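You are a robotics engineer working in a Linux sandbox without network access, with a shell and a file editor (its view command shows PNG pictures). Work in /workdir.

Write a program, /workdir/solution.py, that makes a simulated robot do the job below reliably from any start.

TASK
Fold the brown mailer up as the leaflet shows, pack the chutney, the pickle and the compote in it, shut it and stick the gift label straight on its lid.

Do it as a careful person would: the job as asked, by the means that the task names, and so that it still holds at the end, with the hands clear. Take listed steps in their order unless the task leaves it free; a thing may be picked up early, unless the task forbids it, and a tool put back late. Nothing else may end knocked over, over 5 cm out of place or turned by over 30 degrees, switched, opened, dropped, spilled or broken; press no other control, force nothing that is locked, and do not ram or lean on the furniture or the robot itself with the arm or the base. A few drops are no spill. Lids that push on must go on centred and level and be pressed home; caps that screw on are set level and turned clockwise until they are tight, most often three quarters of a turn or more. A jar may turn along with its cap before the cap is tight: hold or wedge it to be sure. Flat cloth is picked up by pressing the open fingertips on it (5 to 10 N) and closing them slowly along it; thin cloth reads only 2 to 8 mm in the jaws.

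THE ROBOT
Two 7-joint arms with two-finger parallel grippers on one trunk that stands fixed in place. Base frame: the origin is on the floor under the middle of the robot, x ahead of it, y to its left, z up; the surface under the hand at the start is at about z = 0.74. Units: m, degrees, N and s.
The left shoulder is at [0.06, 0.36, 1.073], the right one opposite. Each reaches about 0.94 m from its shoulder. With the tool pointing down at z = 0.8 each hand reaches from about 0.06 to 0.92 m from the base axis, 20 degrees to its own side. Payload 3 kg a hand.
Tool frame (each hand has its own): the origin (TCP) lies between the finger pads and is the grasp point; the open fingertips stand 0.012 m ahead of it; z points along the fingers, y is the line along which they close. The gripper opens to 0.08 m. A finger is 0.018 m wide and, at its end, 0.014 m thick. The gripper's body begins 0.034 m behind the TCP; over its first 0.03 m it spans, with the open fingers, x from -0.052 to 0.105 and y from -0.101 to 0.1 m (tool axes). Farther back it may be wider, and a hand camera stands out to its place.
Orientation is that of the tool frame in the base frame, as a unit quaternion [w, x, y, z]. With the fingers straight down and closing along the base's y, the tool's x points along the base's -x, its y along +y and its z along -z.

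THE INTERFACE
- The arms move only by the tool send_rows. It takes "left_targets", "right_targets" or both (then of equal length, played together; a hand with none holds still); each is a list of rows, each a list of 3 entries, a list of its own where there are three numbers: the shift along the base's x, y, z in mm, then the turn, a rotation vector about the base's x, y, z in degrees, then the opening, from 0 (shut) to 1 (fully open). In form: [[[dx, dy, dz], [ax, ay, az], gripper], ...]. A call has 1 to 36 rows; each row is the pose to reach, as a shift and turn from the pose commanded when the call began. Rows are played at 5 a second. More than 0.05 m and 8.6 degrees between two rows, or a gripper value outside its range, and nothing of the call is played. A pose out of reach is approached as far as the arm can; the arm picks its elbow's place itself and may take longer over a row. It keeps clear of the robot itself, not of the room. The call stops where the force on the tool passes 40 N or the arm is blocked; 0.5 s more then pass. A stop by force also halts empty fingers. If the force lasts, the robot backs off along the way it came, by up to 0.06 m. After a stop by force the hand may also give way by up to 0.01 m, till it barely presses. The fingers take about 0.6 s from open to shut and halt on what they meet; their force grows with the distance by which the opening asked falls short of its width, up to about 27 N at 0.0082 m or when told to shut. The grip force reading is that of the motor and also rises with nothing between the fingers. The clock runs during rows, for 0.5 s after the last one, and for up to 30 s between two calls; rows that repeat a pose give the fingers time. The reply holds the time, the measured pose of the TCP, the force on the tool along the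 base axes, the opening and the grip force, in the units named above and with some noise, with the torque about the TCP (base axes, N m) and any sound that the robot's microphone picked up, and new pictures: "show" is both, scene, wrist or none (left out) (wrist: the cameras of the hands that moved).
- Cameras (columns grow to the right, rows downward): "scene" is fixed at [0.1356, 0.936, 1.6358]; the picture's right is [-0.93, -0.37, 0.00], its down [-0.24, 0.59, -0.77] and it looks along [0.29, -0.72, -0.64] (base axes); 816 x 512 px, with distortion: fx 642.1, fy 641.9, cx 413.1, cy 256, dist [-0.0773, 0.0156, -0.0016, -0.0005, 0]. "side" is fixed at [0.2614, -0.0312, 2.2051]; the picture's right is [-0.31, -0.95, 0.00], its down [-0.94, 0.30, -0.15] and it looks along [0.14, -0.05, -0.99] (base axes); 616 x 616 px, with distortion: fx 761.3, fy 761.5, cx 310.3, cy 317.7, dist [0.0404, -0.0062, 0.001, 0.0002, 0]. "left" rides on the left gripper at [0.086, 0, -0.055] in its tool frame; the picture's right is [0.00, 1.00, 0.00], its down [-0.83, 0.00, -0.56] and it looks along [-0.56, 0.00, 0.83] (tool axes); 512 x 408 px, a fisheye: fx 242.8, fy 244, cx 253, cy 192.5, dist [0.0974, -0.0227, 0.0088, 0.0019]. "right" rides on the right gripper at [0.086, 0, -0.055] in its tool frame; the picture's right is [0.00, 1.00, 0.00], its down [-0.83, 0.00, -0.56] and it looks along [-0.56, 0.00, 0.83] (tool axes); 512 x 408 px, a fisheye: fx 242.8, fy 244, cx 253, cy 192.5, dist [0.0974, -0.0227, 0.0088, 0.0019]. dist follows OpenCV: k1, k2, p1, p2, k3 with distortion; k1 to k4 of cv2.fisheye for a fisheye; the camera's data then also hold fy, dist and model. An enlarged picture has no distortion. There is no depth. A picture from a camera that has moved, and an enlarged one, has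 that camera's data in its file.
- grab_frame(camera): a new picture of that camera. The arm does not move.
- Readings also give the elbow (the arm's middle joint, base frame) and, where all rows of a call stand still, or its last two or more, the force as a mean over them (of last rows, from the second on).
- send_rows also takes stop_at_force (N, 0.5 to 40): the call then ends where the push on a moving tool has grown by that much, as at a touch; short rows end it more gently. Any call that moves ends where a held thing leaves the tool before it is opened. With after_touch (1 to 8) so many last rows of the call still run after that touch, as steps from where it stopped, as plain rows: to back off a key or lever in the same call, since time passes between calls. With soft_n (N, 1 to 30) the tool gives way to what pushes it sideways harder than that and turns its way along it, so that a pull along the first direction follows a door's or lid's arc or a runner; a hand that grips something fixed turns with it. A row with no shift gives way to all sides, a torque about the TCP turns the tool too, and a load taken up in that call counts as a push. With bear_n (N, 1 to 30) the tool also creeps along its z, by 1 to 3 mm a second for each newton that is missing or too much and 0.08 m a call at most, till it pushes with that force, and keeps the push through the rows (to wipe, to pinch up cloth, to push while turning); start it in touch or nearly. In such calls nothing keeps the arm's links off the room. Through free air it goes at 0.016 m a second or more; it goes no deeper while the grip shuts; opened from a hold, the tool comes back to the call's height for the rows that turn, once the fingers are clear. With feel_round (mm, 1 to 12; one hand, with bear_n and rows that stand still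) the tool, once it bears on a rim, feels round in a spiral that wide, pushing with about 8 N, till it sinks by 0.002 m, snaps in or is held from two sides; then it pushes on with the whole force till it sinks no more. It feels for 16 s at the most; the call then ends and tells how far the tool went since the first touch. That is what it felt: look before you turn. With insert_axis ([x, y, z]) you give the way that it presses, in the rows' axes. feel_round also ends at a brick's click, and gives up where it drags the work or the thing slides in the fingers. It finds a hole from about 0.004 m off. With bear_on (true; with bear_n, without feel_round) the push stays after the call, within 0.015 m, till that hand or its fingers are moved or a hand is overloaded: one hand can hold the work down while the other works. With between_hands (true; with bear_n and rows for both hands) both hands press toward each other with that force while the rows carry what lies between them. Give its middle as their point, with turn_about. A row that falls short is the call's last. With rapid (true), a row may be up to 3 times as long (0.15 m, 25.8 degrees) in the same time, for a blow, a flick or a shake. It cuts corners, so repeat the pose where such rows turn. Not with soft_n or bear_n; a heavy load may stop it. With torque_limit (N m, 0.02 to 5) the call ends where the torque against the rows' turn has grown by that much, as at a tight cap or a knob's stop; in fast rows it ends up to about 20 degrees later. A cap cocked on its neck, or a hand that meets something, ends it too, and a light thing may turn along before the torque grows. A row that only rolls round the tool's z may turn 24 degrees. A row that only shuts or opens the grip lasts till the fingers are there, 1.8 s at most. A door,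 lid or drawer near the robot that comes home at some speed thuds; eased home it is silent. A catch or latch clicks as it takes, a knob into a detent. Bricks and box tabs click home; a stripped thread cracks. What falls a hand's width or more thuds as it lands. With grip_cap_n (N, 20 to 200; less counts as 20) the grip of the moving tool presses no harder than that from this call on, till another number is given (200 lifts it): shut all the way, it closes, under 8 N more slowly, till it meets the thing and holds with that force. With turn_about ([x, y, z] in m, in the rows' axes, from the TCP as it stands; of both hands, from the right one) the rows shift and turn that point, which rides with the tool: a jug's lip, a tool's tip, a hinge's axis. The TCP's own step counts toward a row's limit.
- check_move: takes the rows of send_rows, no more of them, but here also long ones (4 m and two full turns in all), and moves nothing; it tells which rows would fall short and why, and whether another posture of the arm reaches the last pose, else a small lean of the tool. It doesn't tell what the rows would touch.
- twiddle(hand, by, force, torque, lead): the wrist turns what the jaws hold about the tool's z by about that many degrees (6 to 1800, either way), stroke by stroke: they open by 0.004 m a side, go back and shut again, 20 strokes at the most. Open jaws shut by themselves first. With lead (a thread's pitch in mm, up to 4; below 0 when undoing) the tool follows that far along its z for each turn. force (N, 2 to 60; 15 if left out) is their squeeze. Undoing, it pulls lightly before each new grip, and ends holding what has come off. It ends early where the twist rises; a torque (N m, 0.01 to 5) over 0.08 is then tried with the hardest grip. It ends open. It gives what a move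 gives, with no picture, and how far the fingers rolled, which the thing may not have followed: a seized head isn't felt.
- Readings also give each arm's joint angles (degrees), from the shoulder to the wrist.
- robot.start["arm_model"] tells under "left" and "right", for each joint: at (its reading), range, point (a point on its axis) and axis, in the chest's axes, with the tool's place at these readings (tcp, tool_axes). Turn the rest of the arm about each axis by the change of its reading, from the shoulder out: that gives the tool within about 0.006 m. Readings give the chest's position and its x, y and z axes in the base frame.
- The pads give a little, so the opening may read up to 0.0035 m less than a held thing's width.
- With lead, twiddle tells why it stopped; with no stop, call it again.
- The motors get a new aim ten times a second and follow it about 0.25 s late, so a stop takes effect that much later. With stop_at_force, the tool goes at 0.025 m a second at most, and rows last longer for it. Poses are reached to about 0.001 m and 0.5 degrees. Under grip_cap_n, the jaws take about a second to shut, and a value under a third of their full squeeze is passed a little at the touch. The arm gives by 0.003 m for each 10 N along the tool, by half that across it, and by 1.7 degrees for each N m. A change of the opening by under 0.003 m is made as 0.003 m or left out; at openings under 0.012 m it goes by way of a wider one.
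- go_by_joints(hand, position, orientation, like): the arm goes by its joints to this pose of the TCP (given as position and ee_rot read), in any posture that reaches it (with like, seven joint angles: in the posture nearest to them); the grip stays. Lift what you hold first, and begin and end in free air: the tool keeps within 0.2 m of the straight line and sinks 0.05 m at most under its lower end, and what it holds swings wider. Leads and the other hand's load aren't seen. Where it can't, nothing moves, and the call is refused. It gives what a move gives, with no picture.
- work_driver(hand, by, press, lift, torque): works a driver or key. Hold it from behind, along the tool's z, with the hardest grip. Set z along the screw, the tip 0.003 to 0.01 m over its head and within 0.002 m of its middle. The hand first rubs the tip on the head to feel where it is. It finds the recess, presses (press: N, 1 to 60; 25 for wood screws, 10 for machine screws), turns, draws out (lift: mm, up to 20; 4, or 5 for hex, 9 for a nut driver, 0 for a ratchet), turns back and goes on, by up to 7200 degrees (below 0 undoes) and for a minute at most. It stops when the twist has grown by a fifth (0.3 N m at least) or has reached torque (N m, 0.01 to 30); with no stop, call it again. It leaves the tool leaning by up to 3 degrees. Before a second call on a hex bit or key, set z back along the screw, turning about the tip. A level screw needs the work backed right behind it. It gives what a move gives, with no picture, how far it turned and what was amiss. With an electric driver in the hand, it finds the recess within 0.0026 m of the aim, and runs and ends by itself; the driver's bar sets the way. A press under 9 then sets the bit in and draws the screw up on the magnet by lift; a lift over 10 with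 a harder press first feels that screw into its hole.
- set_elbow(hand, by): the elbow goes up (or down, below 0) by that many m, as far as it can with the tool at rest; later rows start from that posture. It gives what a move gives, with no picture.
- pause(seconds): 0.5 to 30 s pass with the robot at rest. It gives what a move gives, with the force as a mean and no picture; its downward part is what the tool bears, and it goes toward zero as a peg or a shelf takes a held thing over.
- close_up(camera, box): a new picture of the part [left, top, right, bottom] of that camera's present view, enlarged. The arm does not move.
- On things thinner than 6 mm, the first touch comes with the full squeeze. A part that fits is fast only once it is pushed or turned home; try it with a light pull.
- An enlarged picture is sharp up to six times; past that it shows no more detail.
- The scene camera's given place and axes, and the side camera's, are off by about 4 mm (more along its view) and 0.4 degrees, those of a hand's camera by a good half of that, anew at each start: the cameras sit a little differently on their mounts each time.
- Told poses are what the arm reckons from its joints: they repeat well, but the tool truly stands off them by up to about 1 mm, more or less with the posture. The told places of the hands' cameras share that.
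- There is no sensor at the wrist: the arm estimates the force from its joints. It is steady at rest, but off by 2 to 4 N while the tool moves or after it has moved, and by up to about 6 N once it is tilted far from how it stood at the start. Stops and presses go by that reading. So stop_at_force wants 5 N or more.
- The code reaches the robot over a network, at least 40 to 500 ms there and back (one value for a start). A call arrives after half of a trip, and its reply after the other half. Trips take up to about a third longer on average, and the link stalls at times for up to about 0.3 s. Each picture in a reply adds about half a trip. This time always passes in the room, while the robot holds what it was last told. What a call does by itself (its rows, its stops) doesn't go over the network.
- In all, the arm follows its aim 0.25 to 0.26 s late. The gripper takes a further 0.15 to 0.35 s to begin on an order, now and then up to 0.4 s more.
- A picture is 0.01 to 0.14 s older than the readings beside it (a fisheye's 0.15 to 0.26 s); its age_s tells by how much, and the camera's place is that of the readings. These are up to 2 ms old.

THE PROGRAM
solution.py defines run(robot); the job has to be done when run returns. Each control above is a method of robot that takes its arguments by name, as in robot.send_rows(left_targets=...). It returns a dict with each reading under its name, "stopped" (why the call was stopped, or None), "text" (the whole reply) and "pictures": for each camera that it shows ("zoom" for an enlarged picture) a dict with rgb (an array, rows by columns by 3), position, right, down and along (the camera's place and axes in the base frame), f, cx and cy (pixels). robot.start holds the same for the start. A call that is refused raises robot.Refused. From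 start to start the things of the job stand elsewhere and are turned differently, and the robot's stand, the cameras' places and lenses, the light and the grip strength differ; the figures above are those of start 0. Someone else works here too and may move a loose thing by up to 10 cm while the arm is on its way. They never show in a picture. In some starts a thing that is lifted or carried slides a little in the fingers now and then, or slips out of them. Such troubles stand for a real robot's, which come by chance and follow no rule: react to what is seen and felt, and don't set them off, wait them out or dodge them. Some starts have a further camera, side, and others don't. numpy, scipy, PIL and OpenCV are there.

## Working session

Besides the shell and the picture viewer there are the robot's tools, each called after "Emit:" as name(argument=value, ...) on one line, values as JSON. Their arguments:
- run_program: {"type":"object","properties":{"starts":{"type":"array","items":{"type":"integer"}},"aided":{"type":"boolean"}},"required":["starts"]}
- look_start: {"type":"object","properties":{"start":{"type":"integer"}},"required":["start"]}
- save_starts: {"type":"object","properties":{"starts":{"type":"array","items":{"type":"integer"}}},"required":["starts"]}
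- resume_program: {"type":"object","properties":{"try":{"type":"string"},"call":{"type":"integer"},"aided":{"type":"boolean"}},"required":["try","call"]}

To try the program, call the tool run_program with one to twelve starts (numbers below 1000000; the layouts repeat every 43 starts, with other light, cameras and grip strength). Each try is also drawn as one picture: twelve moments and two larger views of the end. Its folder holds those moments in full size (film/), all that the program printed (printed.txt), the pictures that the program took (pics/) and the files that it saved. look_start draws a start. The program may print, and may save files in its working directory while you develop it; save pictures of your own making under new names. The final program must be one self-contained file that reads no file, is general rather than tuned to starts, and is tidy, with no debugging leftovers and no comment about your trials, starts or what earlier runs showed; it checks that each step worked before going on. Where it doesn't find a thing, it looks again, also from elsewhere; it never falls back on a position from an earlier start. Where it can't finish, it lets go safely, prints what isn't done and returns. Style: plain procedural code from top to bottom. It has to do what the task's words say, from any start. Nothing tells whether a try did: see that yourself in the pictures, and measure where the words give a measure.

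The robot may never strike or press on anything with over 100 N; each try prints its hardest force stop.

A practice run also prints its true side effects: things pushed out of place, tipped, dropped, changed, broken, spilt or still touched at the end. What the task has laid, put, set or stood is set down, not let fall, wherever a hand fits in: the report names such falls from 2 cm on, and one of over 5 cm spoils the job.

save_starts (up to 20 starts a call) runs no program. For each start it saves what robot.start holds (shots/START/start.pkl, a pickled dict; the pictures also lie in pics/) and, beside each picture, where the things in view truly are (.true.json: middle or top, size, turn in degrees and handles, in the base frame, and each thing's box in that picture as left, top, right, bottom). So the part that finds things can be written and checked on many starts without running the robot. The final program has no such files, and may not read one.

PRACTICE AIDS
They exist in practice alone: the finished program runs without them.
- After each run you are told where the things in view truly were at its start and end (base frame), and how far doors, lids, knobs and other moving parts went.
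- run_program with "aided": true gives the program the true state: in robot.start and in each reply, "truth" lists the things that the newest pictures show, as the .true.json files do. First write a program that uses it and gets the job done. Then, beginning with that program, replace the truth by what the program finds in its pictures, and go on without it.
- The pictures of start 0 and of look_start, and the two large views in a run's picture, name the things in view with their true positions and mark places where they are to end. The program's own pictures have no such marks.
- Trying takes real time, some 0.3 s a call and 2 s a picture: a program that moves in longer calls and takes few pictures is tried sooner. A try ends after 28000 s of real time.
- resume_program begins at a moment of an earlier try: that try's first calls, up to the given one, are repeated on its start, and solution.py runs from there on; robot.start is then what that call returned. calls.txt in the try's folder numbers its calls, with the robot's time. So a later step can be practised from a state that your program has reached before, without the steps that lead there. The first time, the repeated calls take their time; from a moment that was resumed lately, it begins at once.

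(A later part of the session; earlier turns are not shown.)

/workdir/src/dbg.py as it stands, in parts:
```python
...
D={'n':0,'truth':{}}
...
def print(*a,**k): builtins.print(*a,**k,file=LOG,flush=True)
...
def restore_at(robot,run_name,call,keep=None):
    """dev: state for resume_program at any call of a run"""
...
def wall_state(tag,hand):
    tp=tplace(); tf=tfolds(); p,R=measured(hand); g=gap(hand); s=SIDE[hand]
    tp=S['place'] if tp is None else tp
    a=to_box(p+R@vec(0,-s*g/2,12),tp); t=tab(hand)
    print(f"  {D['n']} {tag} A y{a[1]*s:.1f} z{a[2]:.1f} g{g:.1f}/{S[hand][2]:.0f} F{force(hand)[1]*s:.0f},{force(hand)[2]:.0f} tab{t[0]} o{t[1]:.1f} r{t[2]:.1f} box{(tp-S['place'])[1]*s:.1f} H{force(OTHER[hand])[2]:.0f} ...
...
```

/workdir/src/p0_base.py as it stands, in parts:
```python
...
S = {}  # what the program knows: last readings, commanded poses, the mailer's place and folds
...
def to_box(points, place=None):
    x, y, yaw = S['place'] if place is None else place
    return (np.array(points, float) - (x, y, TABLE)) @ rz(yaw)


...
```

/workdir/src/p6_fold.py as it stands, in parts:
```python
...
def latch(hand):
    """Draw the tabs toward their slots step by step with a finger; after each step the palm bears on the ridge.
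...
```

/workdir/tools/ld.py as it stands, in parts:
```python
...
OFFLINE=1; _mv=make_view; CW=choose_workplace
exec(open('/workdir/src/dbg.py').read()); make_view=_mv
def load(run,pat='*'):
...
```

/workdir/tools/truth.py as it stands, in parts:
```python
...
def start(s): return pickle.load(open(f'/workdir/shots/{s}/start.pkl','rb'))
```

```bash
cd /workdir; cat src/p0_base.py src/p1_model.py src/p3_robot.py src/dbg.py src/x_latch.py src/p9_run.py
```

```text
"""Fold the mailer, pack three jars in it, shut it and stick the gift label on its lid.

Lengths are in mm and angles in degrees. The box frame has its origin on the table under the
middle of the mailer's base, with x toward the lid and y to the left. A hand's pose is a
tuple (TCP position, rotation matrix, opening) in the robot's base frame.
"""
import re

import cv2
import numpy as np
from scipy.optimize import least_squares
from scipy.spatial.transform import Rotation

TABLE = 740.0
HANDS = ('left', 'right')
SIDE = {'left': 1, 'right': -1}
OTHER = {'left': 'right', 'right': 'left'}
DOWN = np.diag([-1.0, 1.0, -1.0])  # fingers down, closing along y, camera on the robot's side
S = {}  # what the program knows: last readings, commanded poses, the mailer's place and folds


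# ---------------------------------------------------------------- geometry

def vec(*values):
    return np.array(values, float)


def sin(angle):
    return np.sin(np.radians(angle))


def cos(angle):
    return np.cos(np.radians(angle))


def along(angle):
    return vec(cos(angle), sin(angle))


def turn(rotation_vector):
    return cv2.Rodrigues(np.radians(np.array(rotation_vector, float)))[0]


def rx(angle):
    return turn((angle, 0, 0))


def ry(angle):
    return turn((0, angle, 0))


def rz(angle):
    return turn((0, 0, angle))


def turn_between(first, second):
    return np.degrees(Rotation.from_matrix(second @ first.T).as_rotvec())


def to_world(points, place=None):
    x, y, yaw = S['place'] if place is None else place
    return np.array(points, float) @ rz(yaw).T + (x, y, TABLE)


def to_box(points, place=None):
    x, y, yaw = S['place'] if place is None else place
    return (np.array(points, float) - (x, y, TABLE)) @ rz(yaw)


def pose_at(point, rotation=DOWN, opening=0, tip=(0, 0, 12)):
    """The pose that puts the tool's point `tip` on a point of the box frame."""
    rotation = rz(S['place'][2]) @ rotation
    return to_world(point) - rotation @ vec(*tip), rotation, opening


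# ---------------------------------------------------------------- the mailer's panels

def mirrored(half):
    return half + [(x, -y) for x, y in half[::-1]]


def cut_panels():
    """Each panel of the flat blank: parent, a point on its crease, outward direction, outline."""
    panels = {
        'base': (None, (0, 0), (1, 0), mirrored([(-66.5, 108.5), (66.5, 108.5)])),
        'back': ('base', (66.5, 0), (1, 0), mirrored([(66.5, 104.5), (135.5, 104.5)])),
        'front': ('base', (-66.5, 0), (-1, 0),
                  mirrored([(-124, 0), (-127.5, 8), (-135.5, 11.5), (-135.5, 104.5), (-66.5, 104.5)])),
        'lid': ('back', (135.5, 0), (1, 0), mirrored([(135.5, 97), (265.5, 97)])),
        'tuck': ('lid', (265.5, 0), (1, 0),
                 mirrored([(265.5, 92), (307, 92), (317, 89.3), (324.3, 82), (327, 72)])),
    }
    ear = [(70.5, 105), (132, 105), (131.5, 141.5), (117, 167), (70.5, 167)]
    inner = [(64, 184.3), (60.8, 251), (47, 251), (47, 253.5), (22, 253.5), (22, 251)]
    wing = [(258.5, 97), (237, 156.5), (193, 156.5), (164, 138.5), (151, 126.5), (144, 117), (139.5, 106),
            (138.5, 97)]
    for hand, side in SIDE.items():
        for name, parent, crease, outline in (
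                ('back ear', 'back', 105, ear),
                ('front ear', 'front', 105, [(-x, y) for x, y in ear]),
                ('outer', 'base', 108.5, [(67.5, 108.5), (67.5, 177.5), (-67.5, 177.5), (-67.5, 108.5)]),
                ('ridge', hand + ' outer', 177.5, [(64, 177.5), (64, 184.3), (-64, 184.3), (-64, 177.5)]),
                ('inner', hand + ' ridge', 184.3, inner + [(-x, y) for x, y in inner[::-1]]),
                ('wing', 'lid', 97, wing)):
            panels[hand + ' ' + name] = (parent, (0, side * crease), (0, side),
                                         [(x, side * y) for x, y in outline])
    return panels


def outline_marks(panels):
    """Points every few mm round each panel: panel number, place and direction of the edge."""
    marks = []
    for number, panel in enumerate(panels.values()):
        corners = np.array(panel[3], float)
        for a, b in zip(corners, np.roll(corners, -1, 0)):
            length = np.linalg.norm(b - a)
            count = int(np.ceil(length / 4))
            marks += [(number, *(a + (b - a) * (i + 0.5) / count), *(b - a) / length) for i in range(count)]
    marks = np.array(marks)
    return marks[:, 0].astype(int), np.pad(marks[:, 1:3], ((0, 0), (0, 1))), np.pad(marks[:, 3:], ((0, 0), (0, 1)))


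PANELS = cut_panels()
MARK_PANEL, MARK_POINT, MARK_DIRECTION = outline_marks(PANELS)


def panel_frames(folds):
    """Rotations and shifts that take each panel from the flat blank to its folded place."""
    frames = {None: (np.eye(3), np.zeros(3))}
    for name, (parent, crease, outward, _) in PANELS.items():
        rotation, shift = frames[parent]
        bend = turn(vec(outward[1], -outward[0], 0) * folds[name])
        pivot = vec(*crease, 1.5)
        frames[name] = rotation @ bend, shift + rotation @ (pivot - bend @ pivot)
    return [np.array([frames[name][i] for name in PANELS]) for i in (0, 1)]


def folded(points, panel, place, folds):
    """Where points of the flat blank, each on the panel of that number, are in the world."""
    rotations, shifts = panel_frames(folds)
    return to_world(np.einsum('nij,nj->ni', rotations[panel], points) + shifts[panel], place)


# ---------------------------------------------------------------- moving the arms

def command(name, **arguments):
    reply = getattr(S['robot'], name)(**arguments)
    if 'left_position' in reply:
        S['last'] = reply
    S['clicks'] += sum(line.count('click') for line in reply['text'].split('\n') if line.startswith('heard'))
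    return reply


def measured(hand):
    w, x, y, z = S['last'][hand + '_ee_rot']
    return np.array(S['last'][hand + '_position']) * 1000, Rotation.from_quat([x, y, z, w]).as_matrix()


def adopt_measured(hand):
    S[hand] = (*measured(hand), S[hand][2])


def force(hand):
    return np.array(S['last'][hand + '_contact_force']) @ rz(S['place'][2])


def gap(hand):
    return S['last'][hand + '_opening'] * 1000


def tip_of(hand, tip=(0, 0, 12)):
    position, rotation = measured(hand)
    return to_box(position + rotation @ vec(*tip))


def shifted(pose, shift=(0, 0, 0), opening=None):
    """The pose moved along the box's axes, maybe with another opening."""
    return pose[0] + rz(S['place'][2]) @ vec(*shift), pose[1], pose[2] if opening is None else opening


def blend(first, second, part):
    return (first[0] + (second[0] - first[0]) * part, turn(turn_between(first[1], second[1]) * part) @ first[1],
            first[2] + (second[2] - first[2]) * part)


def as_rows(hand, poses):
    return [[(position - S[hand][0]).tolist(), turn_between(S[hand][1], rotation).tolist(),
             float(np.clip(opening / 80, 0, 1))] for position, rotation, opening in poses]


def timed(paths, speed):
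    """Each hand's poses at five a second along its path."""
    rows = {hand: [] for hand in paths}
    for legs in zip(*(zip([S[hand]] + path, path) for hand, path in paths.items())):
        seconds = max(max(np.linalg.norm(b[0] - a[0]) / speed, np.linalg.norm(turn_between(a[1], b[1])) / 40)
                      for a, b in legs)
        count = max(int(np.ceil(seconds * 5 - 1e-6)), 1)
        for hand, (a, b) in zip(paths, legs):
            rows[hand] += [blend(a, b, (i + 1) / count) for i in range(count)]
    return rows


def play(rows):
    """Send the rows. If they are cut short, gives the hand at fault and the rows that are left."""
    while any(rows.values()):
        chunk = {hand: poses[:36] for hand, poses in rows.items()}
        reply = command('send_rows', **{hand + '_targets': as_rows(hand, poses) for hand, poses in chunk.items()})
        S.update({hand: poses[-1] for hand, poses in chunk.items()})
        if reply['stopped']:  # the measured pose then counts as the commanded one, for both hands
            for hand in HANDS:
                adopt_measured(hand)
            stop = re.search(r'row (\d+) \((left|right) hand\)', reply['stopped'])
            row, hand = (int(stop[1]), stop[2]) if stop else (1, next(iter(rows)))
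            return hand, {hand: poses[row - 1:] for hand, poses in rows.items()}
        short = re.findall(r'^(left|right).*out of reach', reply['text'], re.MULTILINE)
        for hand in short:
            adopt_measured(hand)
        if short:
            return short[0], {}
        rows = {hand: poses[36:] for hand, poses in rows.items()}
    return None, {}


def move_both(paths, speed=150, dwell=0):
    """Play equally long lists of poses, one list a hand. True unless a moving hand stopped or fell short.

    Two kinds of stop do no harm and the move is taken up again: a jolt on the hand that rests on the work,
    whose hold is then renewed, and card that slips off open fingers.
    """
    resting = {hand: S[hand] for hand in HANDS if hand not in paths}
    paths = {hand: path + path[-1:] * dwell for hand, path in paths.items()}
    for _ in range(5):
        at_fault, paths = play(timed(paths, speed))
        slipped = at_fault and 'left the tool' in (S['last']['stopped'] or '')
        if slipped and at_fault == S['carrier']:
            S['carrier'] = None
        for hand, pose in resting.items():
            if np.linalg.norm(S[hand][0] - pose[0]) > 1.5:
                play(timed({hand: [pose]}, 15))
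        if not (at_fault in resting or slipped and S[at_fault][2] > 5):
            break
    return at_fault is None


def move(hand, *poses, **options):
    return move_both({hand: list(poses)}, **options)


def rise(hand, height=90):
    return move(hand, shifted(S[hand], (0, 0, height)))


def set_jaws(hand, opening, dwell=3):
    return move(hand, shifted(S[hand], opening=opening), dwell=dwell)


def arm_chain(hand, angles):
    """The TCP's position and rotation, and a point on each joint's axis, for these joint angles."""
    model = S['arm_model'][hand]
    rotation, shift = np.array(S['last']['chest axes']).T, np.array(S['last']['chest position']) * 1000
    joints = []
    for axis, point, change in zip(model['axis'], np.array(model['point']) * 1000, np.array(angles) - model['at']):
        joints.append(rotation @ point + shift)
        bend = turn(np.array(axis) * change)
        rotation, shift = rotation @ bend, shift + rotation @ (point - bend @ point)
    return rotation @ np.array(model['tcp']) * 1000 + shift, rotation @ np.array(model['tool_axes']).T, joints


def from_shoulder(hand, points):
    """Level distance from the hand's shoulder to points of the world."""
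    return np.linalg.norm(np.array(points)[..., :2] - S['shoulder'][hand], axis=-1)


def swivel(hand, joints):
    """How far the elbow is swung outward from the upright plane through shoulder and wrist."""
    line, elbow = joints[5] - joints[1], joints[3] - joints[1]
    level = np.cross((0, 0, 1), line)
    upward = np.cross(line, level) / np.linalg.norm(line)
    return SIDE[hand] * np.degrees(np.arctan2(elbow @ level, elbow @ upward))


def solve_arm(hand, pose, elbow):
    """Joint angles for a pose, clear of their ends and with the elbow swung out by about `elbow`, and their cost."""
    low, high = np.array(S['arm_model'][hand]['range']).T

    def misses(angles):
        position, rotation, joints = arm_chain(hand, angles)
        return np.r_[position - pose[0], 3 * turn_between(pose[1], rotation), 0.1 * (swivel(hand, joints) - elbow),
                     0.3 * np.maximum(18 - np.minimum(angles - low, high - angles), 0)]

    postures = [least_squares(misses, vec(0, 25, -10 * SIDE[hand], 130, 0, 25, roll), bounds=(low + 2, high - 2),
                              max_nfev=60) for roll in (-135, -45, 45)]
    best = min(postures, key=lambda posture: round(posture.cost, 1))
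    return best.x, best.cost


def go_by_joints(hand, pose, elbow=20, later=None):
    """Go to a pose in free air, in a posture that leaves the arm room to move on, maybe to a later pose.

    The hand sags on its way to a very different posture, so such a way is taken higher up.
    """
    goal = solve_arm(hand, later or pose, elbow)[0]
    heights = [arm_chain(hand, angles)[0][2] for angles in np.linspace(S['last'][hand + '_joint angles'], goal, 9)]
    sag = max(np.linspace(heights[0], heights[-1], 9) - heights)
    lift = min(sag + 30, 130) * (sag > 20)
    if lift:
        rise(hand, lift)
    x, y, z, w = Rotation.from_matrix(pose[1]).as_quat()
    try:
        command('go_by_joints', hand=hand, position=((pose[0] + (0, 0, lift)) / 1000).tolist(),
                orientation=[w, x, y, z], like=goal.tolist())
        S[hand] = (pose[0] + (0, 0, lift), pose[1], S[hand][2])
    except S['robot'].Refused:
        move(hand, shifted(pose, (0, 0, lift)))
    if lift:
        rise(hand, -lift)


def in_reach(hand, poses):
    return 'every row is in reach' in command('check_move', **{hand + '_targets': as_rows(hand, poses)})['text']


def look(*hands):
    """Fresh views from the hands' cameras, taken once the arms are at rest."""
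    command('pause', seconds=0.5)
    return [make_view(hand, command('grab_frame', camera=hand)['pictures'][hand]) for hand in hands]


def raise_elbow(hand):
    """Rows can let the elbow sink toward the robot's middle or far out; this brings it back up."""
    if not -20 < swivel(hand, arm_chain(hand, S['last'][hand + '_joint angles'])[2]) < 60:
        command('set_elbow', hand=hand, by=0.3)


def hover(hand, pose, height=140):
    """Go up, then across to above the pose, with the TCP at least this high over the table."""
    position, rotation, opening = S[hand]
    level = max(TABLE + height, pose[0][2])
    above = vec(*pose[0][:2], level), pose[1], pose[2]
    move(hand, (vec(*position[:2], max(level, position[2])), rotation, opening), above, speed=220)
    raise_elbow(hand)
    if np.linalg.norm(S[hand][0] - above[0]) > 35 and not move(hand, above):
        go_by_joints(hand, above)


def press_down(hand, newtons):
    """Lower the hand till it bears on what is under it with this force."""
    for _ in range(6):
        missing = newtons - (force(hand)[2] - S['unloaded'][hand])
        if abs(missing) < 3:
            return
        move(hand, shifted(S[hand], (0, 0, -np.clip(missing / 3.2, -5, 5))), speed=12)


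def touch_down(hand, pose, newtons):
    """From just above a surface, bear on it at this pose."""
    S['unloaded'][hand] = force(hand)[2]
    move(hand, shifted(pose, (0, 0, -newtons / 5)), speed=15)
    press_down(hand, newtons)


def observe(hands, *doubtful):
    """Look at the mailer and update its place and folds; those named may be far from what was expected.

    If the model fits badly, the mailer is searched for, and the first hand looks again from higher up.
    """
    slack = {name: 3 for name, angle in S['folds'].items() if angle > 3}
    slack.update({name: 0.7 for name in S['locked']}, **dict.fromkeys(doubtful, 8))
    expected, fits = (S['place'], S['folds']), []
    for attempt in range(4):
        if attempt > 1:
            rise(hands[0], 40)
        views = look(*hands)
        S['place'], S['folds'] = expected[0], dict(expected[1])
        if attempt % 2:
            S['place'] = search_mailer(views, 120, 30)
        if doubtful:
            S['place'] = fit_mailer(views, slack)[0]
        for name in doubtful:
            S['folds'][name] = scan_fold(views, name)
        place, folds, _, count, share = fit_mailer(views, slack)
        fits.append((share * (count > 25), place, folds))
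        if fits[-1][0] > 0.8:
            break
    share, S['place'], S['folds'] = max(fits, key=lambda fit: fit[0])
    if share < 0.6:
        raise RuntimeError('the mailer is lost from sight')


def let_go():
    """Lower what a hand still carries till it rests, then open both hands and draw them clear."""
    hand = S['carrier']
    if hand:
        lowered = shifted(S[hand], (0, 0, TABLE + 40 - S[hand][0][2]))
        command('send_rows', stop_at_force=8, **{hand + '_targets': as_rows(hand, timed({hand: [lowered]}, 60)[hand])})
    for hand in HANDS:
        adopt_measured(hand)
    for hand in HANDS:
        set_jaws(hand, min(gap(hand) + 25, 80))
        move(hand, (S[hand][0] - 60 * S[hand][1][:, 2], *S[hand][1:]))
        rise(hand)


def start_up(robot):
    S.update(robot=robot, last=robot.start, arm_model=robot.start['arm_model'], place=vec(500, 0, 0),
             folds=dict.fromkeys(PANELS, 0.0), mount={hand: np.zeros(6) for hand in HANDS}, white={},
             unloaded={}, locked=[], clicks=0, carrier=None)
    S.update({hand: (*measured(hand), gap(hand)) for hand in HANDS})
    S['shoulder'] = {hand: arm_chain(hand, S['arm_model'][hand]['at'])[2][1][:2] for hand in HANDS}



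# ================================================================ DEV ONLY
import pickle, json, glob, time as _time
np.set_printoptions(precision=1, suppress=True, linewidth=220)
D={'n':0,'truth':{}}
_command=command
def command(name,**k):
    D['n']+=1
    try: r=_command(name,**k)
    except Exception as e: print('  REFUSED',D['n'],name,str(e)[:200]); raise
    if 'truth' in r:
        t=r['truth']; t=t['things'] if isinstance(t,dict) else t; D['truth']={x['name']:x for x in t}
    if name in('send_rows','go_by_joints','pause'):
        for l in r['text'].split('\n'):
            if l.startswith('heard'): print('  SOUND',D['n'],l)
            if 'out of reach' in l: print('  SHORT',D['n'],l[:160])
        if r['stopped']: print('  STOP',D['n'],r['stopped'][:100])
    return r
_make_view=make_view
def make_view(hand,picture):
    v=_make_view(hand,picture); v['n']=D['n']
    pickle.dump({'hand':hand,'pic':picture,'truth':D['truth'],'S':{k:S[k] for k in('place','folds','mount','white')}},open(f"view{D['n']:03d}{hand[0]}.pkl",'wb'))
    return v
TN={'back':'back wall','front':'front wall','lid':'lid','tuck':'tuck flap'}
for _h in HANDS: TN.update({_h+' back ear':_h+' back ear',_h+' front ear':_h+' front ear',_h+' outer':_h+' outer wall',_h+' ridge':_h+' wall top',_h+' inner':_h+' inner wall',_h+' wing':_h+' lid wing'})
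def tfolds(): return {k:D['truth']['brown mailer '+n]['now'] for k,n in TN.items() if 'brown mailer '+n in D['truth']}
def tplace():
    t=D['truth']; A=[];B=[]
    piv={'':(0,0),' back wall':(66.5,0),' front wall':(-66.5,0),' left outer wall':(0,108.4),' right outer wall':(0,-108.4)}
    flat={' lid':(135.4,0),' tuck flap':(265.2,0),' left wall top':(0,177.4),' right wall top':(0,-177.4),' left inner wall':(0,184.2),' right inner wall':(0,-184.2),' left back ear':(101.7,105),' right back ear':(101.7,-105),' left front ear':(-101.7,105),' right front ear':(-101.7,-105),' left lid wing':(198.7,97),' right lid wing':(198.7,-97)}
    for n,p in {**piv,**flat}.items():
        x=t.get('brown mailer'+n)
        if x is None: continue
        q=x.get('pivot',x['centre'])
        if n in flat and q[2]>0.7425: continue
        A.append(p); B.append(np.array(q[:2])*1000)
    m=t.get('brown mailer')
    if len(A)<2 and not m: return None
    A=np.array(A,float); B=np.array(B); a=A-A.mean(0); b=B-B.mean(0); sn=(a[:,0]*b[:,1]-a[:,1]*b[:,0]).sum(); cs=(a*b).sum()
    if m: sn+=3000*sin(m['yaw']+90); cs+=3000*cos(m['yaw']+90)
    yaw=np.degrees(np.arctan2(sn,cs))
    return np.r_[B.mean(0)-rz(yaw)[:2,:2]@A.mean(0),yaw]
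def ab(n): return ''.join(w[0] for w in n.split()) if ' ' in n else n[0].upper()
def elbows(): return [round(swivel(h,arm_chain(h,S['last'][h+'_joint angles'])[2])) for h in HANDS]
def others(tag):
    names=JARS if 'jar' in tag else ('gift label',) if 'label' in tag else ()
    tp=tplace(); tp=S['place'] if tp is None else tp
    return [f"{n[:4]}{to_box(np.array(t['centre'])*1000,tp).round()}"+(f"t{t['tilt']}" if t.get('tilt') else '')+(f" yaw{(t['yaw']-tp[2])%180-90:.0f} z{np.array(t['foot_top_z'])*1000-740}" if n[0]=='g' else '') for n,t in D['truth'].items() if n in names]
def note(tag,*more):
    tp=tplace(); tf=tfolds()
    fs=' '.join(f"{ab(k)}={v:.0f}"+(f"/{tf[k]:.0f}" if k in tf and abs(tf[k]-v)>1.5 else '') for k,v in S['folds'].items() if (abs(v)>1.5 and abs(v-90.5)>2.5) or abs(tf.get(k,v)-v)>2.5)
    print(f"[{D['n']} {S['last']['time_s']:.0f}s] {tag}",*more,'|',S['place'] if tp is None else S['place']-tp,fs,'| F',force('left').round(),force('right').round(),'sw',elbows(),*others(tag))
import builtins, copy, traceback, functools
LOG=open("log.txt","w") if "OFFLINE" not in globals() else None
def print(*a,**k): builtins.print(*a,**k,file=LOG,flush=True)
def traced(name,extra=lambda r:''):
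    f=globals()[name]
    def g(*a,**k):
        r=f(*a,**k); note(name,*[x for x in a if isinstance(x,(str,list,tuple))][:3],extra(r)); return r
    g.__name__=name; globals()[name]=g
_fit=fit_mailer
def fit_mailer(*a,**k):
    r=_fit(*a,**k)
    D['fit']=r[3],r[4]
    if r[4]<0.8: print('   fit',r[3],round(r[4],2),r[0])
    return r
for _n in ('pick_jar','carry_jar','set_jar_down','slide_blank','lift_flap','bend_flap','raise_wall','hold_both_walls','raise_side_wall','roll_in','latch','hold_left_ridge','choose_workplace','shift_tray','jars_in_box','push_jar','clamp_wing','release_wing','straighten_wing','hold_tuck_flap','bend_tuck_flap','lower_lid','spot_label','label_drift','peel_label','lay_label','label_on_lid','press_label'): traced(_n,lambda r:'' if r is None else r)
traced('observe',lambda r:'%d %.2f'%D['fit'])
for _n in globals().get('TRACE',()): traced(_n)
_mb=move_both
def move_both(paths,*a,**k):
    r=_mb(paths,*a,**k)
    if D.get('verbose') or not r:
        tf=tfolds(); print('    mv',D['n'],*[f"{h[0]}{tip_of(h)} g{gap(h):.1f} F{force(h).round()}" for h in paths],' '.join(f'{ab(k)}={v:.0f}' for k,v in tf.items() if abs(v)>1.5 and abs(v-90.5)>2.5))
    return r
def run(robot):
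    first=0
    if robot.start['time_s']>0:
        best=(1e9,)
        for f in sorted(glob.glob('/workdir/runs/*/stage*.pkl')):
            d=pickle.load(open(f,'rb')); l=d['S']['last']
            e=abs(l['time_s']-robot.start['time_s'])*.3+sum(1000*np.linalg.norm(np.subtract(l[h+'_position'],robot.start[h+'_position'])) for h in HANDS)
            if e<=best[0]: best=(e,f,d)
        builtins.print('resume',best[:2]); S.update({'clicks':0,'carrier':None,'shoulder':{'left':vec(60,360),'right':vec(60,-360)},**best[2]['S']},robot=robot,last=robot.start); first=best[2]['i']; D['n']=best[2]['n']
    else: start_up(robot)
    try:
        for i,step in list(enumerate(STEPS))[first:]:
            pickle.dump({'i':i,'n':D['n'],'S':{k:({a:b for a,b in v.items() if a!='pictures'} if k=='last' else v) for k,v in S.items() if k!='robot'}},open(f'stage{i}.pkl','wb'))
            print('== STAGE',i,step.__name__,'after call',D['n']); step()
        builtins.print('DONE')
    except Exception as e:
        print(traceback.format_exc()); builtins.print('FAILED in',step.__name__,repr(e)[:200]); let_go()
    for c in ('scene','side'):
        try: cv2.imwrite(f'end_{c}.png',command('grab_frame',camera=c)['pictures'][c]['rgb'][:,:,::-1])
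        except Exception: pass
    note('end')
def restore_at(robot,run_name,call,keep=None):
    """dev: state for resume_program at any call of a run"""
    ds=[pickle.load(open(f,'rb')) for f in glob.glob(f'/workdir/runs/{run_name}/stage*.pkl')]
    d=max((d for d in ds if d['n']<=call),key=lambda d:d['n']); S.update({'clicks':0,'carrier':None,'shoulder':{'left':vec(60,360),'right':vec(60,-360)},**d['S']},robot=robot,last=robot.start); D['n']=call
    vs=[f for f in sorted(glob.glob(f'/workdir/runs/{run_name}/view*.pkl')) if d['n']<int(f[-8:-5])<=call]
    if vs: S.update(pickle.load(open(vs[-1],'rb'))['S'])
    if d['n']<call:
        for h in HANDS:
            if h!=keep: S[h]=(*measured(h),gap(h))
    command('pause',seconds=0.5)
def tab(hand):
    tf=tfolds(); o,r,i=(tf.get(hand+' '+n,np.nan) for n in('outer','ridge','inner'))
    return (vec(108.5,1.5)+69*along(o)+6.8*along(o+r)+69.3*along(o+r+i)).round(1),o,r,i
def wall_state(tag,hand):
    tp=tplace(); tf=tfolds(); p,R=measured(hand); g=gap(hand); s=SIDE[hand]
    tp=S['place'] if tp is None else tp
    a=to_box(p+R@vec(0,-s*g/2,12),tp); t=tab(hand)
    print(f"  {D['n']} {tag} A y{a[1]*s:.1f} z{a[2]:.1f} g{g:.1f}/{S[hand][2]:.0f} F{force(hand)[1]*s:.0f},{force(hand)[2]:.0f} tab{t[0]} o{t[1]:.1f} r{t[2]:.1f} box{(tp-S['place'])[1]*s:.1f} H{force(OTHER[hand])[2]:.0f}")
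_mb2=move_both
def move_both(paths,*a,**k):
    r=_mb2(paths,*a,**k)
    if D.get('wall'): wall_state('',D['wall'])
    return r
_c2=command
def command(name,**k):
    r=_c2(name,**k)
    if name=='pause' and D.get('wall'): wall_state('wait',D['wall'])
    return r
def run(robot):
    restore_at(robot,'090_start5',251,'right'); S['folds'].update({'left outer':37,'left inner':55})
    k=int(open('/workdir/counter.txt').read()); open('/workdir/counter.txt','w').write(str(k+1))
    S['place'][1]+=(-2.5,2.5,0)[k%3]
    move('right',shifted(S['right'],(0,0,(3,0,-2)[k%3])),speed=10)
    roll_in('left'); D['wall']='left'; wall_state('','left')
    latch('left')
# ---------------------------------------------------------------- the job

STEPS = [survey, make_room, crease_blank, stand_walls, fold_left, fold_right, pack, shut, stick_label]


def run(robot):
    start_up(robot)
    for number, step in enumerate(STEPS):
        try:
            step()
        except (RuntimeError, robot.Refused) as trouble:
            print(f'Stopped, as {trouble}.')
            print('Not done:', ', '.join(left.__name__.replace('_', ' ') for left in STEPS[number:]))
            let_go()
            return
    print('The mailer is folded, packed, shut and labelled.')
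```

```bash
cd /workdir; cat tools/ev.sh tools/lg.sh tools/st.sh tools/last.sh mk.sh; ls runs | tail -30; tools/ev.sh 098 200 | head -150
```

```text
#!/bin/bash
# ev.sh run: only the events (stops, shortfalls, refusals, bad fits) with the stage
for d in /workdir/runs/$1*; do echo "=== $(basename $d)"; awk '/STOP|SHORT|REFUSED|^   fit|Error|SOUND/{print; p=1; next} /^== STAGE/{next} p&&/^\[/{print "      -> " $2,$3,$4,$5; p=0}' $d/log.txt | sed 's/out of reach, approached as far as the arm can://; s/the force on the tool passed its limit//; s/(the readings.*//; s/stopped in //; s/ (1 is at the shoulder)//; s/  */ /g' | grep -v 'click, click' | cut -c1-${2:-150}; done
#!/bin/bash
# lg.sh run [n]: tail of logs
for d in /workdir/runs/$1*; do echo "=== $(basename $d)"; grep -v '^  File\|^     \|^    [a-z_]*(.*)$\|^Traceback\|^$' $d/log.txt | sed 's/out of reach, approached as far as the arm can://; s/  */ /g; s/\. / /g; s/\.\]/]/g; s/\[ /[/g; s/ (1 is at the shoulder)//' | cut -c1-${3:-200} | tail -${2:-10}; done
#!/bin/bash
# st.sh run stage n [width]: n log lines from a stage on
grep -v '^  File\|^     \|^    [a-z_]*(.*)$\|^Traceback\|^$\|raise Run\|r=f(' /workdir/runs/$1/log.txt | grep "STAGE $2" -A$3 | sed 's/out of reach, approached as far as the arm can://; s/the force on the tool passed its limit//; s/(the readings.*//; s/; the commanded.*//; s/stopped in //; s/  */ /g; s/\. / /g; s/\.\]/]/g; s/\[ /[/g; s/ [lr]w=[-0-9/]*//g; s/ [lr][bf]e=9[0-9]\(\/[89][0-9]\)\?//g' | cut -c1-${4:-170}
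#!/bin/bash
d=$(ls -d /workdir/runs/* | tail -1); basename $d
sed 's/out of reach, approached as far as the arm can://; s/the force on the tool passed its limit//; s/(the readings.*//; s/; the commanded.*//; s/stopped in //; s/  */ /g; s/\. / /g; s/\.\]/]/g; s/\[ /[/g' $d/log.txt | grep -v "^ mv" | cut -c1-${1:-150}; date
#!/bin/bash
# mk.sh [x_name]: dev build (with dbg);  mk.sh final: the clean program
cd /workdir/src
if [ "$1" = final ]; then cat p[0-9]*.py > ../solution.py; else cat p[0-9]*.py dbg.py ${1:+$1.py} > ../solution.py; fi
python3 -m py_compile ../solution.py && wc -l ../solution.py
091_start5
092_start5
093_start5
094_start5
095_start0
095_start16
095_start17
095_start20
095_start23
095_start25
095_start35
095_start38
095_start39
095_start41
095_start5
095_start9
096_start5
097_start5
098_start0
098_start14
098_start17
098_start20
098_start23
098_start25
098_start28
098_start3
098_start39
098_start40
098_start5
098_start9
=== 098_start0
 STOP 69 row 3 (right hand): at 40 N 
 -> 95s] slide_blank | [
 fit 69 0.11 [ 433.4 -144.6 -0.7]
 -> 102s] observe ('left', 'right')
 STOP 85 row 23 (right hand): at 40 N 
 -> 116s] slide_blank | [-0.7
 raise RuntimeError(f'the {hand} wall does not latch')
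RuntimeError: the left wall does not latch
 -> 685s] end | [-9.4
=== 098_start14
 STOP 69 row 36 (left hand): at 40 N 
 -> 98s] slide_blank | [-0.
 STOP 268 row 6 (left hand): the held thing left the tool; the commanded pose is now the measured o
 -> 417s] roll_in left True
 STOP 282 row 3 (left hand): at 40 N 
 STOP 290 row 9 (left hand): the held thing left the tool; the commanded pose is now the measured o
 -> 517s] latch left |
 -> 636s] latch right |
 STOP 475 row 13 (left hand): the held thing left the tool; the commanded pose is now the measured 
 -> 838s] bend_tuck_flap True |
 REFUSED 513 go_by_joints it found no way there; nothing moved
 -> 905s] observe ['left'] 251
=== 098_start17
 STOP 269 row 8 (left hand): the held thing left the tool; the commanded pose is now the measured o
 raise RuntimeError(f'the {hand} wall does not latch')
RuntimeError: the left wall does not latch
 -> 609s] end | [-0.2
=== 098_start20
 fit 370 0.8 [417.9 194. 0.2]
 fit 370 0.8 [417.9 194. 0.2]
 -> 310s] observe ('left', 'right')
 fit 37 0.18 [413.7 191.6 2.7]
 fit 92 0.37 [417.2 193.4 4.8]
 fit 141 0.73 [432.3 186.6 10.2]
 -> 366s] observe ['left'] front
 raise RuntimeError('the front and back walls do not stay up')
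RuntimeError: the front and back walls do not stay up
 -> 375s] end | [-5.2
=== 098_start23
 fit 331 0.77 [463.7 14.8 0.4]
 fit 331 0.77 [463.6 14.8 0.4]
 fit 329 0.76 [463.6 14.9 0.3]
 fit 331 0.76 [463.6 14.9 0.3]
 -> 404s] observe ('left', 'right')
 STOP 276 row 9 (left hand): the held thing left the tool; the commanded pose is now the measured o
 STOP 296 row 8 (left hand): the held thing left the tool; the commanded pose is now the measured o
 raise RuntimeError(f'the {hand} wall does not latch')
RuntimeError: the left wall does not latch
 -> 775s] end | [-5.
=== 098_start25
 fit 362 0.74 [469.4 30.7 1. ]
 fit 370 0.75 [469.2 30.8 1. ]
 fit 364 0.76 [470.6 30.8 1.4]
 fit 374 0.76 [469.2 30.9 1. ]
 fit 401 0.77 [469.5 31. 1. ]
 fit 401 0.77 [469.5 31. 1. ]
 -> 315s] observe ('left', 'right')
 fit 315 0.75 [467.7 31.2 1.7]
 fit 319 0.76 [467.7 31.2 1.7]
 fit 306 0.72 [468.6 31.1 2. ]
 fit 303 0.73 [468.1 31.2 1.8]
 fit 373 0.79 [467.9 31. 1.8]
 fit 370 0.79 [467.9 31. 1.8]
 -> 339s] observe ('left', 'right')
 STOP 306 row 9 (left hand): the held thing left the tool; the commanded pose is now the measured o
 STOP 326 row 8 (left hand): the held thing left the tool; the commanded pose is now the measured o
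 raise RuntimeError(f'the {hand} wall does not latch')
RuntimeError: the left wall does not latch
 -> 638s] end | [
=== 098_start28
 fit 347 0.72 [462.9 21. 0.6]
 fit 350 0.72 [462.7 21. 0.6]
 fit 349 0.72 [462.5 20.9 0.5]
 fit 345 0.71 [462.8 21. 0.6]
 fit 401 0.76 [462.6 21. 0.6]
 fit 404 0.77 [462.6 21. 0.6]
 -> 325s] observe ('left', 'right')
 fit 328 0.75 [460.6 21.2 1.1]
 fit 328 0.75 [460.6 21.2 1.1]
 fit 321 0.74 [460.6 21.1 1.2]
 fit 325 0.74 [460.7 21.1 1.2]
 fit 377 0.78 [460.9 21.2 1.3]
 fit 377 0.78 [460.9 21.2 1.3]
 -> 352s] observe ('left', 'right')
 STOP 322 row 10 (left hand): the held thing left the tool; the commanded pose is now the measured 
 -> 601s] latch left |
 STOP 345 row 8 (left hand): at 42 N 
 STOP 346 row 5 (left hand): at 48 N 
 STOP 347 row 7 (left hand): at 42 N 
 -> 632s] hold_left_ridge | [-14.9
 fit 71 0.28 [479.7 21.8 -3.8]
 -> 635s] observe ['right'] 256
 fit 120 0.79 [479.6 -9.7 -5.3]
 -> 661s] observe ['right'] right
 -> 714s] latch right |
=== 098_start3
 STOP 33 row 6 (left hand): at 40 N 
 -> 65s] pick_jar compote -10
 STOP 310 row 9 (left hand): the held thing left the tool; the commanded pose is now the measured o
 raise RuntimeError(f'the {hand} wall does not latch')
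RuntimeError: the left wall does not latch
 -> 690s] end | [-6.3
=== 098_start39
 STOP 266 row 9 (left hand): the held thing left the tool; the commanded pose is now the measured o
 -> 499s] latch left |
 STOP 311 row 3 (left hand): at 40 N 
 -> 561s] roll_in right True
 STOP 314 row 3 (left hand): at 40 N 
 STOP 315 row 2 (right hand): the held thing left the tool; the commanded pose is now the measured 
 STOP 319 row 6 (left hand): at 40 N 
 -> 620s] latch right |
 STOP 501 row 2 (right hand): at 40 N 
 -> 892s] label_drift nan |
=== 098_start40
 fit 347 0.77 [444.1 41.1 2. ]
 fit 347 0.77 [444.1 41.1 2. ]
 fit 351 0.78 [444.1 41.1 2. ]
 fit 351 0.77 [444.1 41.2 2. ]
 -> 336s] observe ('left', 'right')
 STOP 232 row 8 (right hand): at 40 N 
 STOP 234 row 2 (right hand): at 46 N 
 fit 141 0.67 [448.4 39.3 7.6]
 -> 399s] observe ['left'] front
 raise RuntimeError('the front and back walls do not stay up')
RuntimeError: the front and back walls do not stay up
 -> 409s] end | [-2.7
=== 098_start5
 fit 359 0.78 [454.1 66.3 0.4]
 fit 359 0.78 [454. 66.4 0.4]
 fit 353 0.77 [453.9 66.4 0.4]
 fit 356 0.77 [453.9 66.4 0.4]
 -> 394s] observe ('left', 'right')
 STOP 276 row 8 (left hand): the held thing left the tool; the commanded pose is now the measured o
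 raise RuntimeError(f'the {hand} wall does not latch')
RuntimeError: the left wall does not latch
 -> 764s] end | [-4.4
=== 098_start9
 STOP 46 row 6 (left hand): the held thing left the tool; the commanded pose is now the measured o
 -> 55s] carry_jar chutney (-15,
 fit 362 0.8 [446.2 4.9 2. ]
 -> 328s] observe ('left', 'right')
 STOP 292 row 9 (left hand): the held thing left the tool; the commanded pose is now the measured o
 STOP 312 row 8 (left hand): the held thing left the tool; the commanded pose is now the measured o
 -> 593s] latch left |
 fit 68 0.26 [448.7 6.4 3.5]
 -> 622s] observe ['right'] 240
 fit 143 0.77 [471.7 19.4 -7.9]
 fit 142 0.76 [471.7 19.5 -7.8]
 fit 141 0.75 [471.7 19.4 -7.9]
```

```bash
cd /workdir; for s in 0 5 23 3 17 25; do echo "== $s"; tools/st.sh 098_start$s 4 14 200 | grep -v STAGE | tail -7; done
```

```text
== 0
[272 437s] raise_side_wall left | [-0.2 1 -0.4] lo=0/36 li=74/56 ri=23 | F [0 -1 0] [-3 1 18] sw [5, 50]
[275 440s] observe ['left'] left outer 156 0.92 | [-0.4 1.2 -0.6] lo=36 li=55 ri=23 | F [-0 0 -0] [-3 1 18] sw [-3, 50]
[279 450s] roll_in left True | [-0.4 1.7 -0.6] lo=36/90 lr=0/12 li=55/140 ri=23 | F [-1 -3 3] [-2 1 18] sw [-3, 50]
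 ~~~~~~~~~^^^^^^^^
 ~~~~~^^^^^^
RuntimeError: the left wall does not latch
[341 685s] end | [-9.4 16.5 13.3] lo=36/48 lr=0/37 li=55/68/70/72 ri=23 | F [1 -1 -2] [-2 0 1] sw [1, 37]
== 5
[253 493s] observe ['left'] left outer 136 0.95 | [-0.1 -0.6 -0.1] lo=37 li=56 ri=24 | F [1 -0 -0] [4 2 16] sw [5, 41]
[257 504s] roll_in left True | [-0.1 -0.1 -0 ] lo=37/90 lr=0/11 li=56/140 ri=24 | F [1 -0 4] [3 1 17] sw [-20, 41]
 STOP 276 row 8 (left hand): the held thing left the tool
 ~~~~~~~~~^^^^^^^^
 ~~~~~^^^^^^
RuntimeError: the left wall does not latch
[321 764s] end | [-4.4 15.5 13.6] lo=37/48 lr=0/37 li=56/69/71/73 ri=24 | F [-0 0 1] [1 1 -1] sw [-20, 28]
== 23
[257 516s] roll_in left True | [-0 0.8 -0.9] lo=37/90 lr=0/11 li=54/140 ri=22 | F [0 -4 4] [-2 4 18] sw [-10, 38]
 STOP 276 row 9 (left hand): the held thing left the tool
 STOP 296 row 8 (left hand): the held thing left the tool
 ~~~~~~~~~^^^^^^^^
 ~~~~~^^^^^^
RuntimeError: the left wall does not latch
[323 775s] end | [-5 16.4 12.9] lo=37/48 lr=0/37 li=54/69/71/72 ri=22 | F [-1 0 0] [1 3 -6] sw [1, 25]
== 3
[269 443s] observe ['left'] left outer 150 0.97 | [-1.3 -0.4 -0.7] lo=37 li=55 ri=24 | F [0 1 0] [-5 -0 21] sw [-3, 33]
[273 453s] roll_in left True | [-1.3 0.5 -0.8] lo=37/90 lr=0/11 li=55/140 ri=24 | F [2 -1 4] [-3 -2 21] sw [-3, 33]
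 STOP 310 row 9 (left hand): the held thing left the tool
 ~~~~~~~~~^^^^^^^^
 ~~~~~^^^^^^
RuntimeError: the left wall does not latch
[337 690s] end | [-6.3 15.8 13.5] lo=37/48 lr=0/37 li=55/68/71/71 ri=24 | F [0 -0 1] [0 -0 -2] sw [0, 19]
== 17
[246 370s] observe ['left'] left outer 130 0.96 | [-0.6 -1.1 -0.5] lo=36 li=55 ri=25 | F [1 1 -1] [-3 -2 15] sw [-3, 51]
[250 380s] roll_in left True | [-0.6 -0.1 -0.5] lo=36/90 lr=0/10 li=55/140 ri=25 | F [-1 2 5] [-1 -3 19] sw [-1, 51]
 STOP 269 row 8 (left hand): the held thing left the tool
 ~~~~~~~~~^^^^^^^^
 ~~~~~^^^^^^
RuntimeError: the left wall does not latch
[314 609s] end | [-0.2 15.1 12.6] lo=36/49 lr=0/37 li=55/68/71/71 ri=25 | F [-1 0 -0] [-2 -1 -3] sw [1, 40]
== 25
[287 408s] roll_in left True | [1 -0.1 0.3] lo=36/90 lr=0/13 li=55/140 ri=24 | F [0 -0 8] [-0 2 17] sw [-24, 57]
 STOP 306 row 9 (left hand): the held thing left the tool
 STOP 326 row 8 (left hand): the held thing left the tool
 ~~~~~~~~~^^^^^^^^
 ~~~~~^^^^^^
RuntimeError: the left wall does not latch
[353 638s] end | [1.1 16.2 13.7] lo=36/49 lr=0/37 li=55/68/70/71 ri=24 | F [1 -1 1] [1 1 1] sw [-18, 45]
```

```bash
cd /workdir; for r in 096_start5 097_start5; do echo == $r; sed 's/  */ /g' runs/$r/log.txt | grep -v '^ mv' | cut -c1-130 | head -70; done; ls runs/098_start0 | head -30; sed -n '255,275p' runs/098_start0/calls.txt | cut -c1-150
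```

```text
== 096_start5
[256 499s] roll_in left True | [ 0. 0.5 -0.1] lbe=93/90 lo=37/90 lr=0/13 li=55/140 rbe=93/96 ri=24 rw=0/-3 | F [1. 2. 7.] [-1. 1. 
60 16 ['lbe', 'lfe', 'lo', 'lr', 'li', 'rbe', 'rfe', 'ro', 'rr', 'rw']
45 16 ['lbe', 'lfe', 'lo', 'lr', 'li', 'rbe', 'rfe', 'ro', 'rr', 'rw']
80 16 ['lbe', 'lfe', 'lo', 'lr', 'li', 'rbe', 'rfe', 'ro', 'rr', 'rw']
 260 A y83.2 z35.0 g26.4/28 F2,7 tab[73.9 16.1] o90.4 r11.2 box-0.5 B0.0 F0.0 H20
 261 A y92.3 z33.4 g17.0/14 F-1,1 tab[87.7 8.7] o90.4 r35.1 box-0.2 B0.0 F0.0 H20
 262 A y70.4 z34.3 g60.4/60 F0,3 tab[64.2 23.9] o87.7 r22.7 box-0.2 B0.0 F0.0 H20
 263 A y94.9 z28.5 g46.2/46 F12,24 tab[94.2 4.3] o90.4 r66.0 box0.0 B0.0 F0.0 H20
 264 A y99.0 z28.1 g36.6/36 F9,30 tab[100.3 3.8] o90.2 r67.9 box-0.2 B0.0 F0.0 H20
 265 A y99.9 z28.0 g32.0/32 F6,30 tab[102. 3.6] o90.0 r69.7 box-0.2 B0.0 F0.0 H20
 SOUND 266 heard: click, click
 266 wait A y99.2 z25.8 g31.6/32 F1,24 tab[102.1 1.3] o90.4 r88.4 box-0.2 B0.0 F0.0 H20
== 097_start5
[257 501s] roll_in left True | [-0.7 -0. -0.5] lbe=93/90 lo=37/90 lr=0/10 li=55/141 rbe=93/95 ri=24 rw=0/-3 | F [1. 0. 3.] [ 1. -2
 257 A y80.4 z34.3 g28.6/28 F0,3 tab[73.3 16.5] o90.4 r10.1 box0.0 H14
 258 A y92.3 z33.9 g17.3/14 F1,0 tab[87. 8.9] o90.4 r34.3 box0.0 H13
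 259 A y70.8 z33.6 g60.0/60 F-1,0 tab[64.5 23.5] o87.8 r22.5 box-0.4 H13
 260 A y97.0 z28.1 g36.0/36 F6,19 tab[96.7 3.8] o90.4 r69.1 box1.6 H12
 261 A y97.3 z28.0 g32.3/31 F3,30 tab[97.3 3.7] o90.4 r69.0 box1.6 H12
 262 wait A y97.5 z27.9 g32.0/31 F4,30 tab[97.5 3.7] o90.4 r68.9 box1.6 H12
 263 A y98.1 z28.0 g28.7/27 F1,29 tab[98.3 3.7] o90.4 r68.8 box1.7 H12
 264 wait A y98.2 z28.1 g28.6/27 F1,29 tab[98.6 3.7] o90.4 r68.9 box1.7 H12
 265 A y99.3 z28.1 g24.7/23 F-1,29 tab[100.8 3.6] o90.4 r68.7 box1.7 H12
 266 wait A y99.4 z28.1 g24.5/23 F-1,29 tab[100.9 3.6] o90.4 r68.7 box1.7 H12
 SOUND 267 heard: click, click
 267 A y99.9 z26.4 g21.8/19 F-4,23 tab[102.2 1.8] o90.0 r84.8 box1.7 H12
 268 wait A y100.2 z26.0 g21.6/19 F-3,23 tab[102.2 1.3] o89.8 r89.0 box1.7 H12
 269 A y98.1 z25.9 g24.5/25 F-2,28 tab[102.2 1.3] o89.6 r89.9 box2.6 H11
 270 wait A y98.1 z25.9 g24.5/25 F-2,29 tab[102.2 1.3] o89.6 r89.9 box2.6 H11
 271 A y89.1 z33.2 g43.5/44 F1,0 tab[101. 1.4] o89.6 r88.8 box2.6 H12
 272 A y88.8 z113.0 g43.5/44 F0,-1 tab[101. 1.4] o89.6 r88.8 box2.6 H12
[272 560s] latch left | [-0. -2.6 -0.6] lbe=93/90 lo=37/90 lr=0/89 li=55/91 rbe=93/91 ri=24 rw=0/-3 | F [-0. 0. -1.] [ 3. 2. 12.] 
calls.txt
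end_scene.png
end_side.png
film
film.png
log.txt
pics
printed.txt
solution.py
stage0.pkl
stage1.pkl
stage2.pkl
stage3.pkl
stage4.pkl
view000l.pkl
view000r.pkl
view003l.pkl
view004r.pkl
view007l.pkl
view008r.pkl
view011l.pkl
view012r.pkl
view015l.pkl
view016r.pkl
view019l.pkl
view020r.pkl
view023l.pkl
view024r.pkl
view027l.pkl
view028r.pkl
255 404.1 s send_rows
256 406.4 s send_rows
257 408.0 s send_rows
258 409.7 s send_rows
259 410.9 s pause
260 411.1 s grab_frame
261 413.8 s send_rows
262 415.3 s send_rows
263 419.6 s send_rows
264 421.7 s send_rows
265 424.4 s send_rows
266 425.6 s pause
267 425.8 s grab_frame
268 428.1 s send_rows
269 430.2 s send_rows
270 432.7 s send_rows
271 435.3 s send_rows
272 437.4 s send_rows
273 438.9 s send_rows
274 440.1 s pause
275 440.3 s grab_frame
```

```bash
cd /workdir; cat > src/x_latch.py <<'EOF'
BEDS=[('098_start17',250),('098_start5',257),('098_start0',279),('098_start3',273),('098_start23',257),('098_start25',287)]
def bed(robot):
    def t(r,c): return float([l for l in open(f'/workdir/runs/{r}/calls.txt') if l.split()[0]==str(c)][0].split()[1])
    r,c=min(BEDS,key=lambda b:abs(t(*b)-robot.start['time_s'])); restore_at(robot,r,c,'right'); print(r,c)
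    S['folds'].update({'left outer':37,'left inner':55})
def run(robot):
    bed(robot)
    D['wall']='left'; wall_state('','left')
    try: latch('left')
    except RuntimeError as e: print(e)
EOF
python3 - <<'EOF'
import re
p='/workdir/src/dbg.py'; s=open(p).read()
s=s.replace("""box{(tp-S['place'])[1]*s:.1f} H""","""box{(tp-S['place'])[1]*s:.1f},{(tp-S['place'])[2]:.1f} dy{(to_box(S[hand][0])-to_box(p))[1]*s:.1f} e{tf.get(hand+' front ear',0):.0f},{tf.get(hand+' back ear',0):.0f} H""")
open(p,'w').write(s)
EOF
sed -i 's/for _ in range(3):\n        move(hand, astride(99/XX/' src/p6_fold.py; ./mk.sh x_latch; head -3 runs/098_start17/calls.txt
```

```text
1686 ../solution.py
1 1.9 s send_rows
2 2.9 s pause
3 3.0 s grab_frame
```

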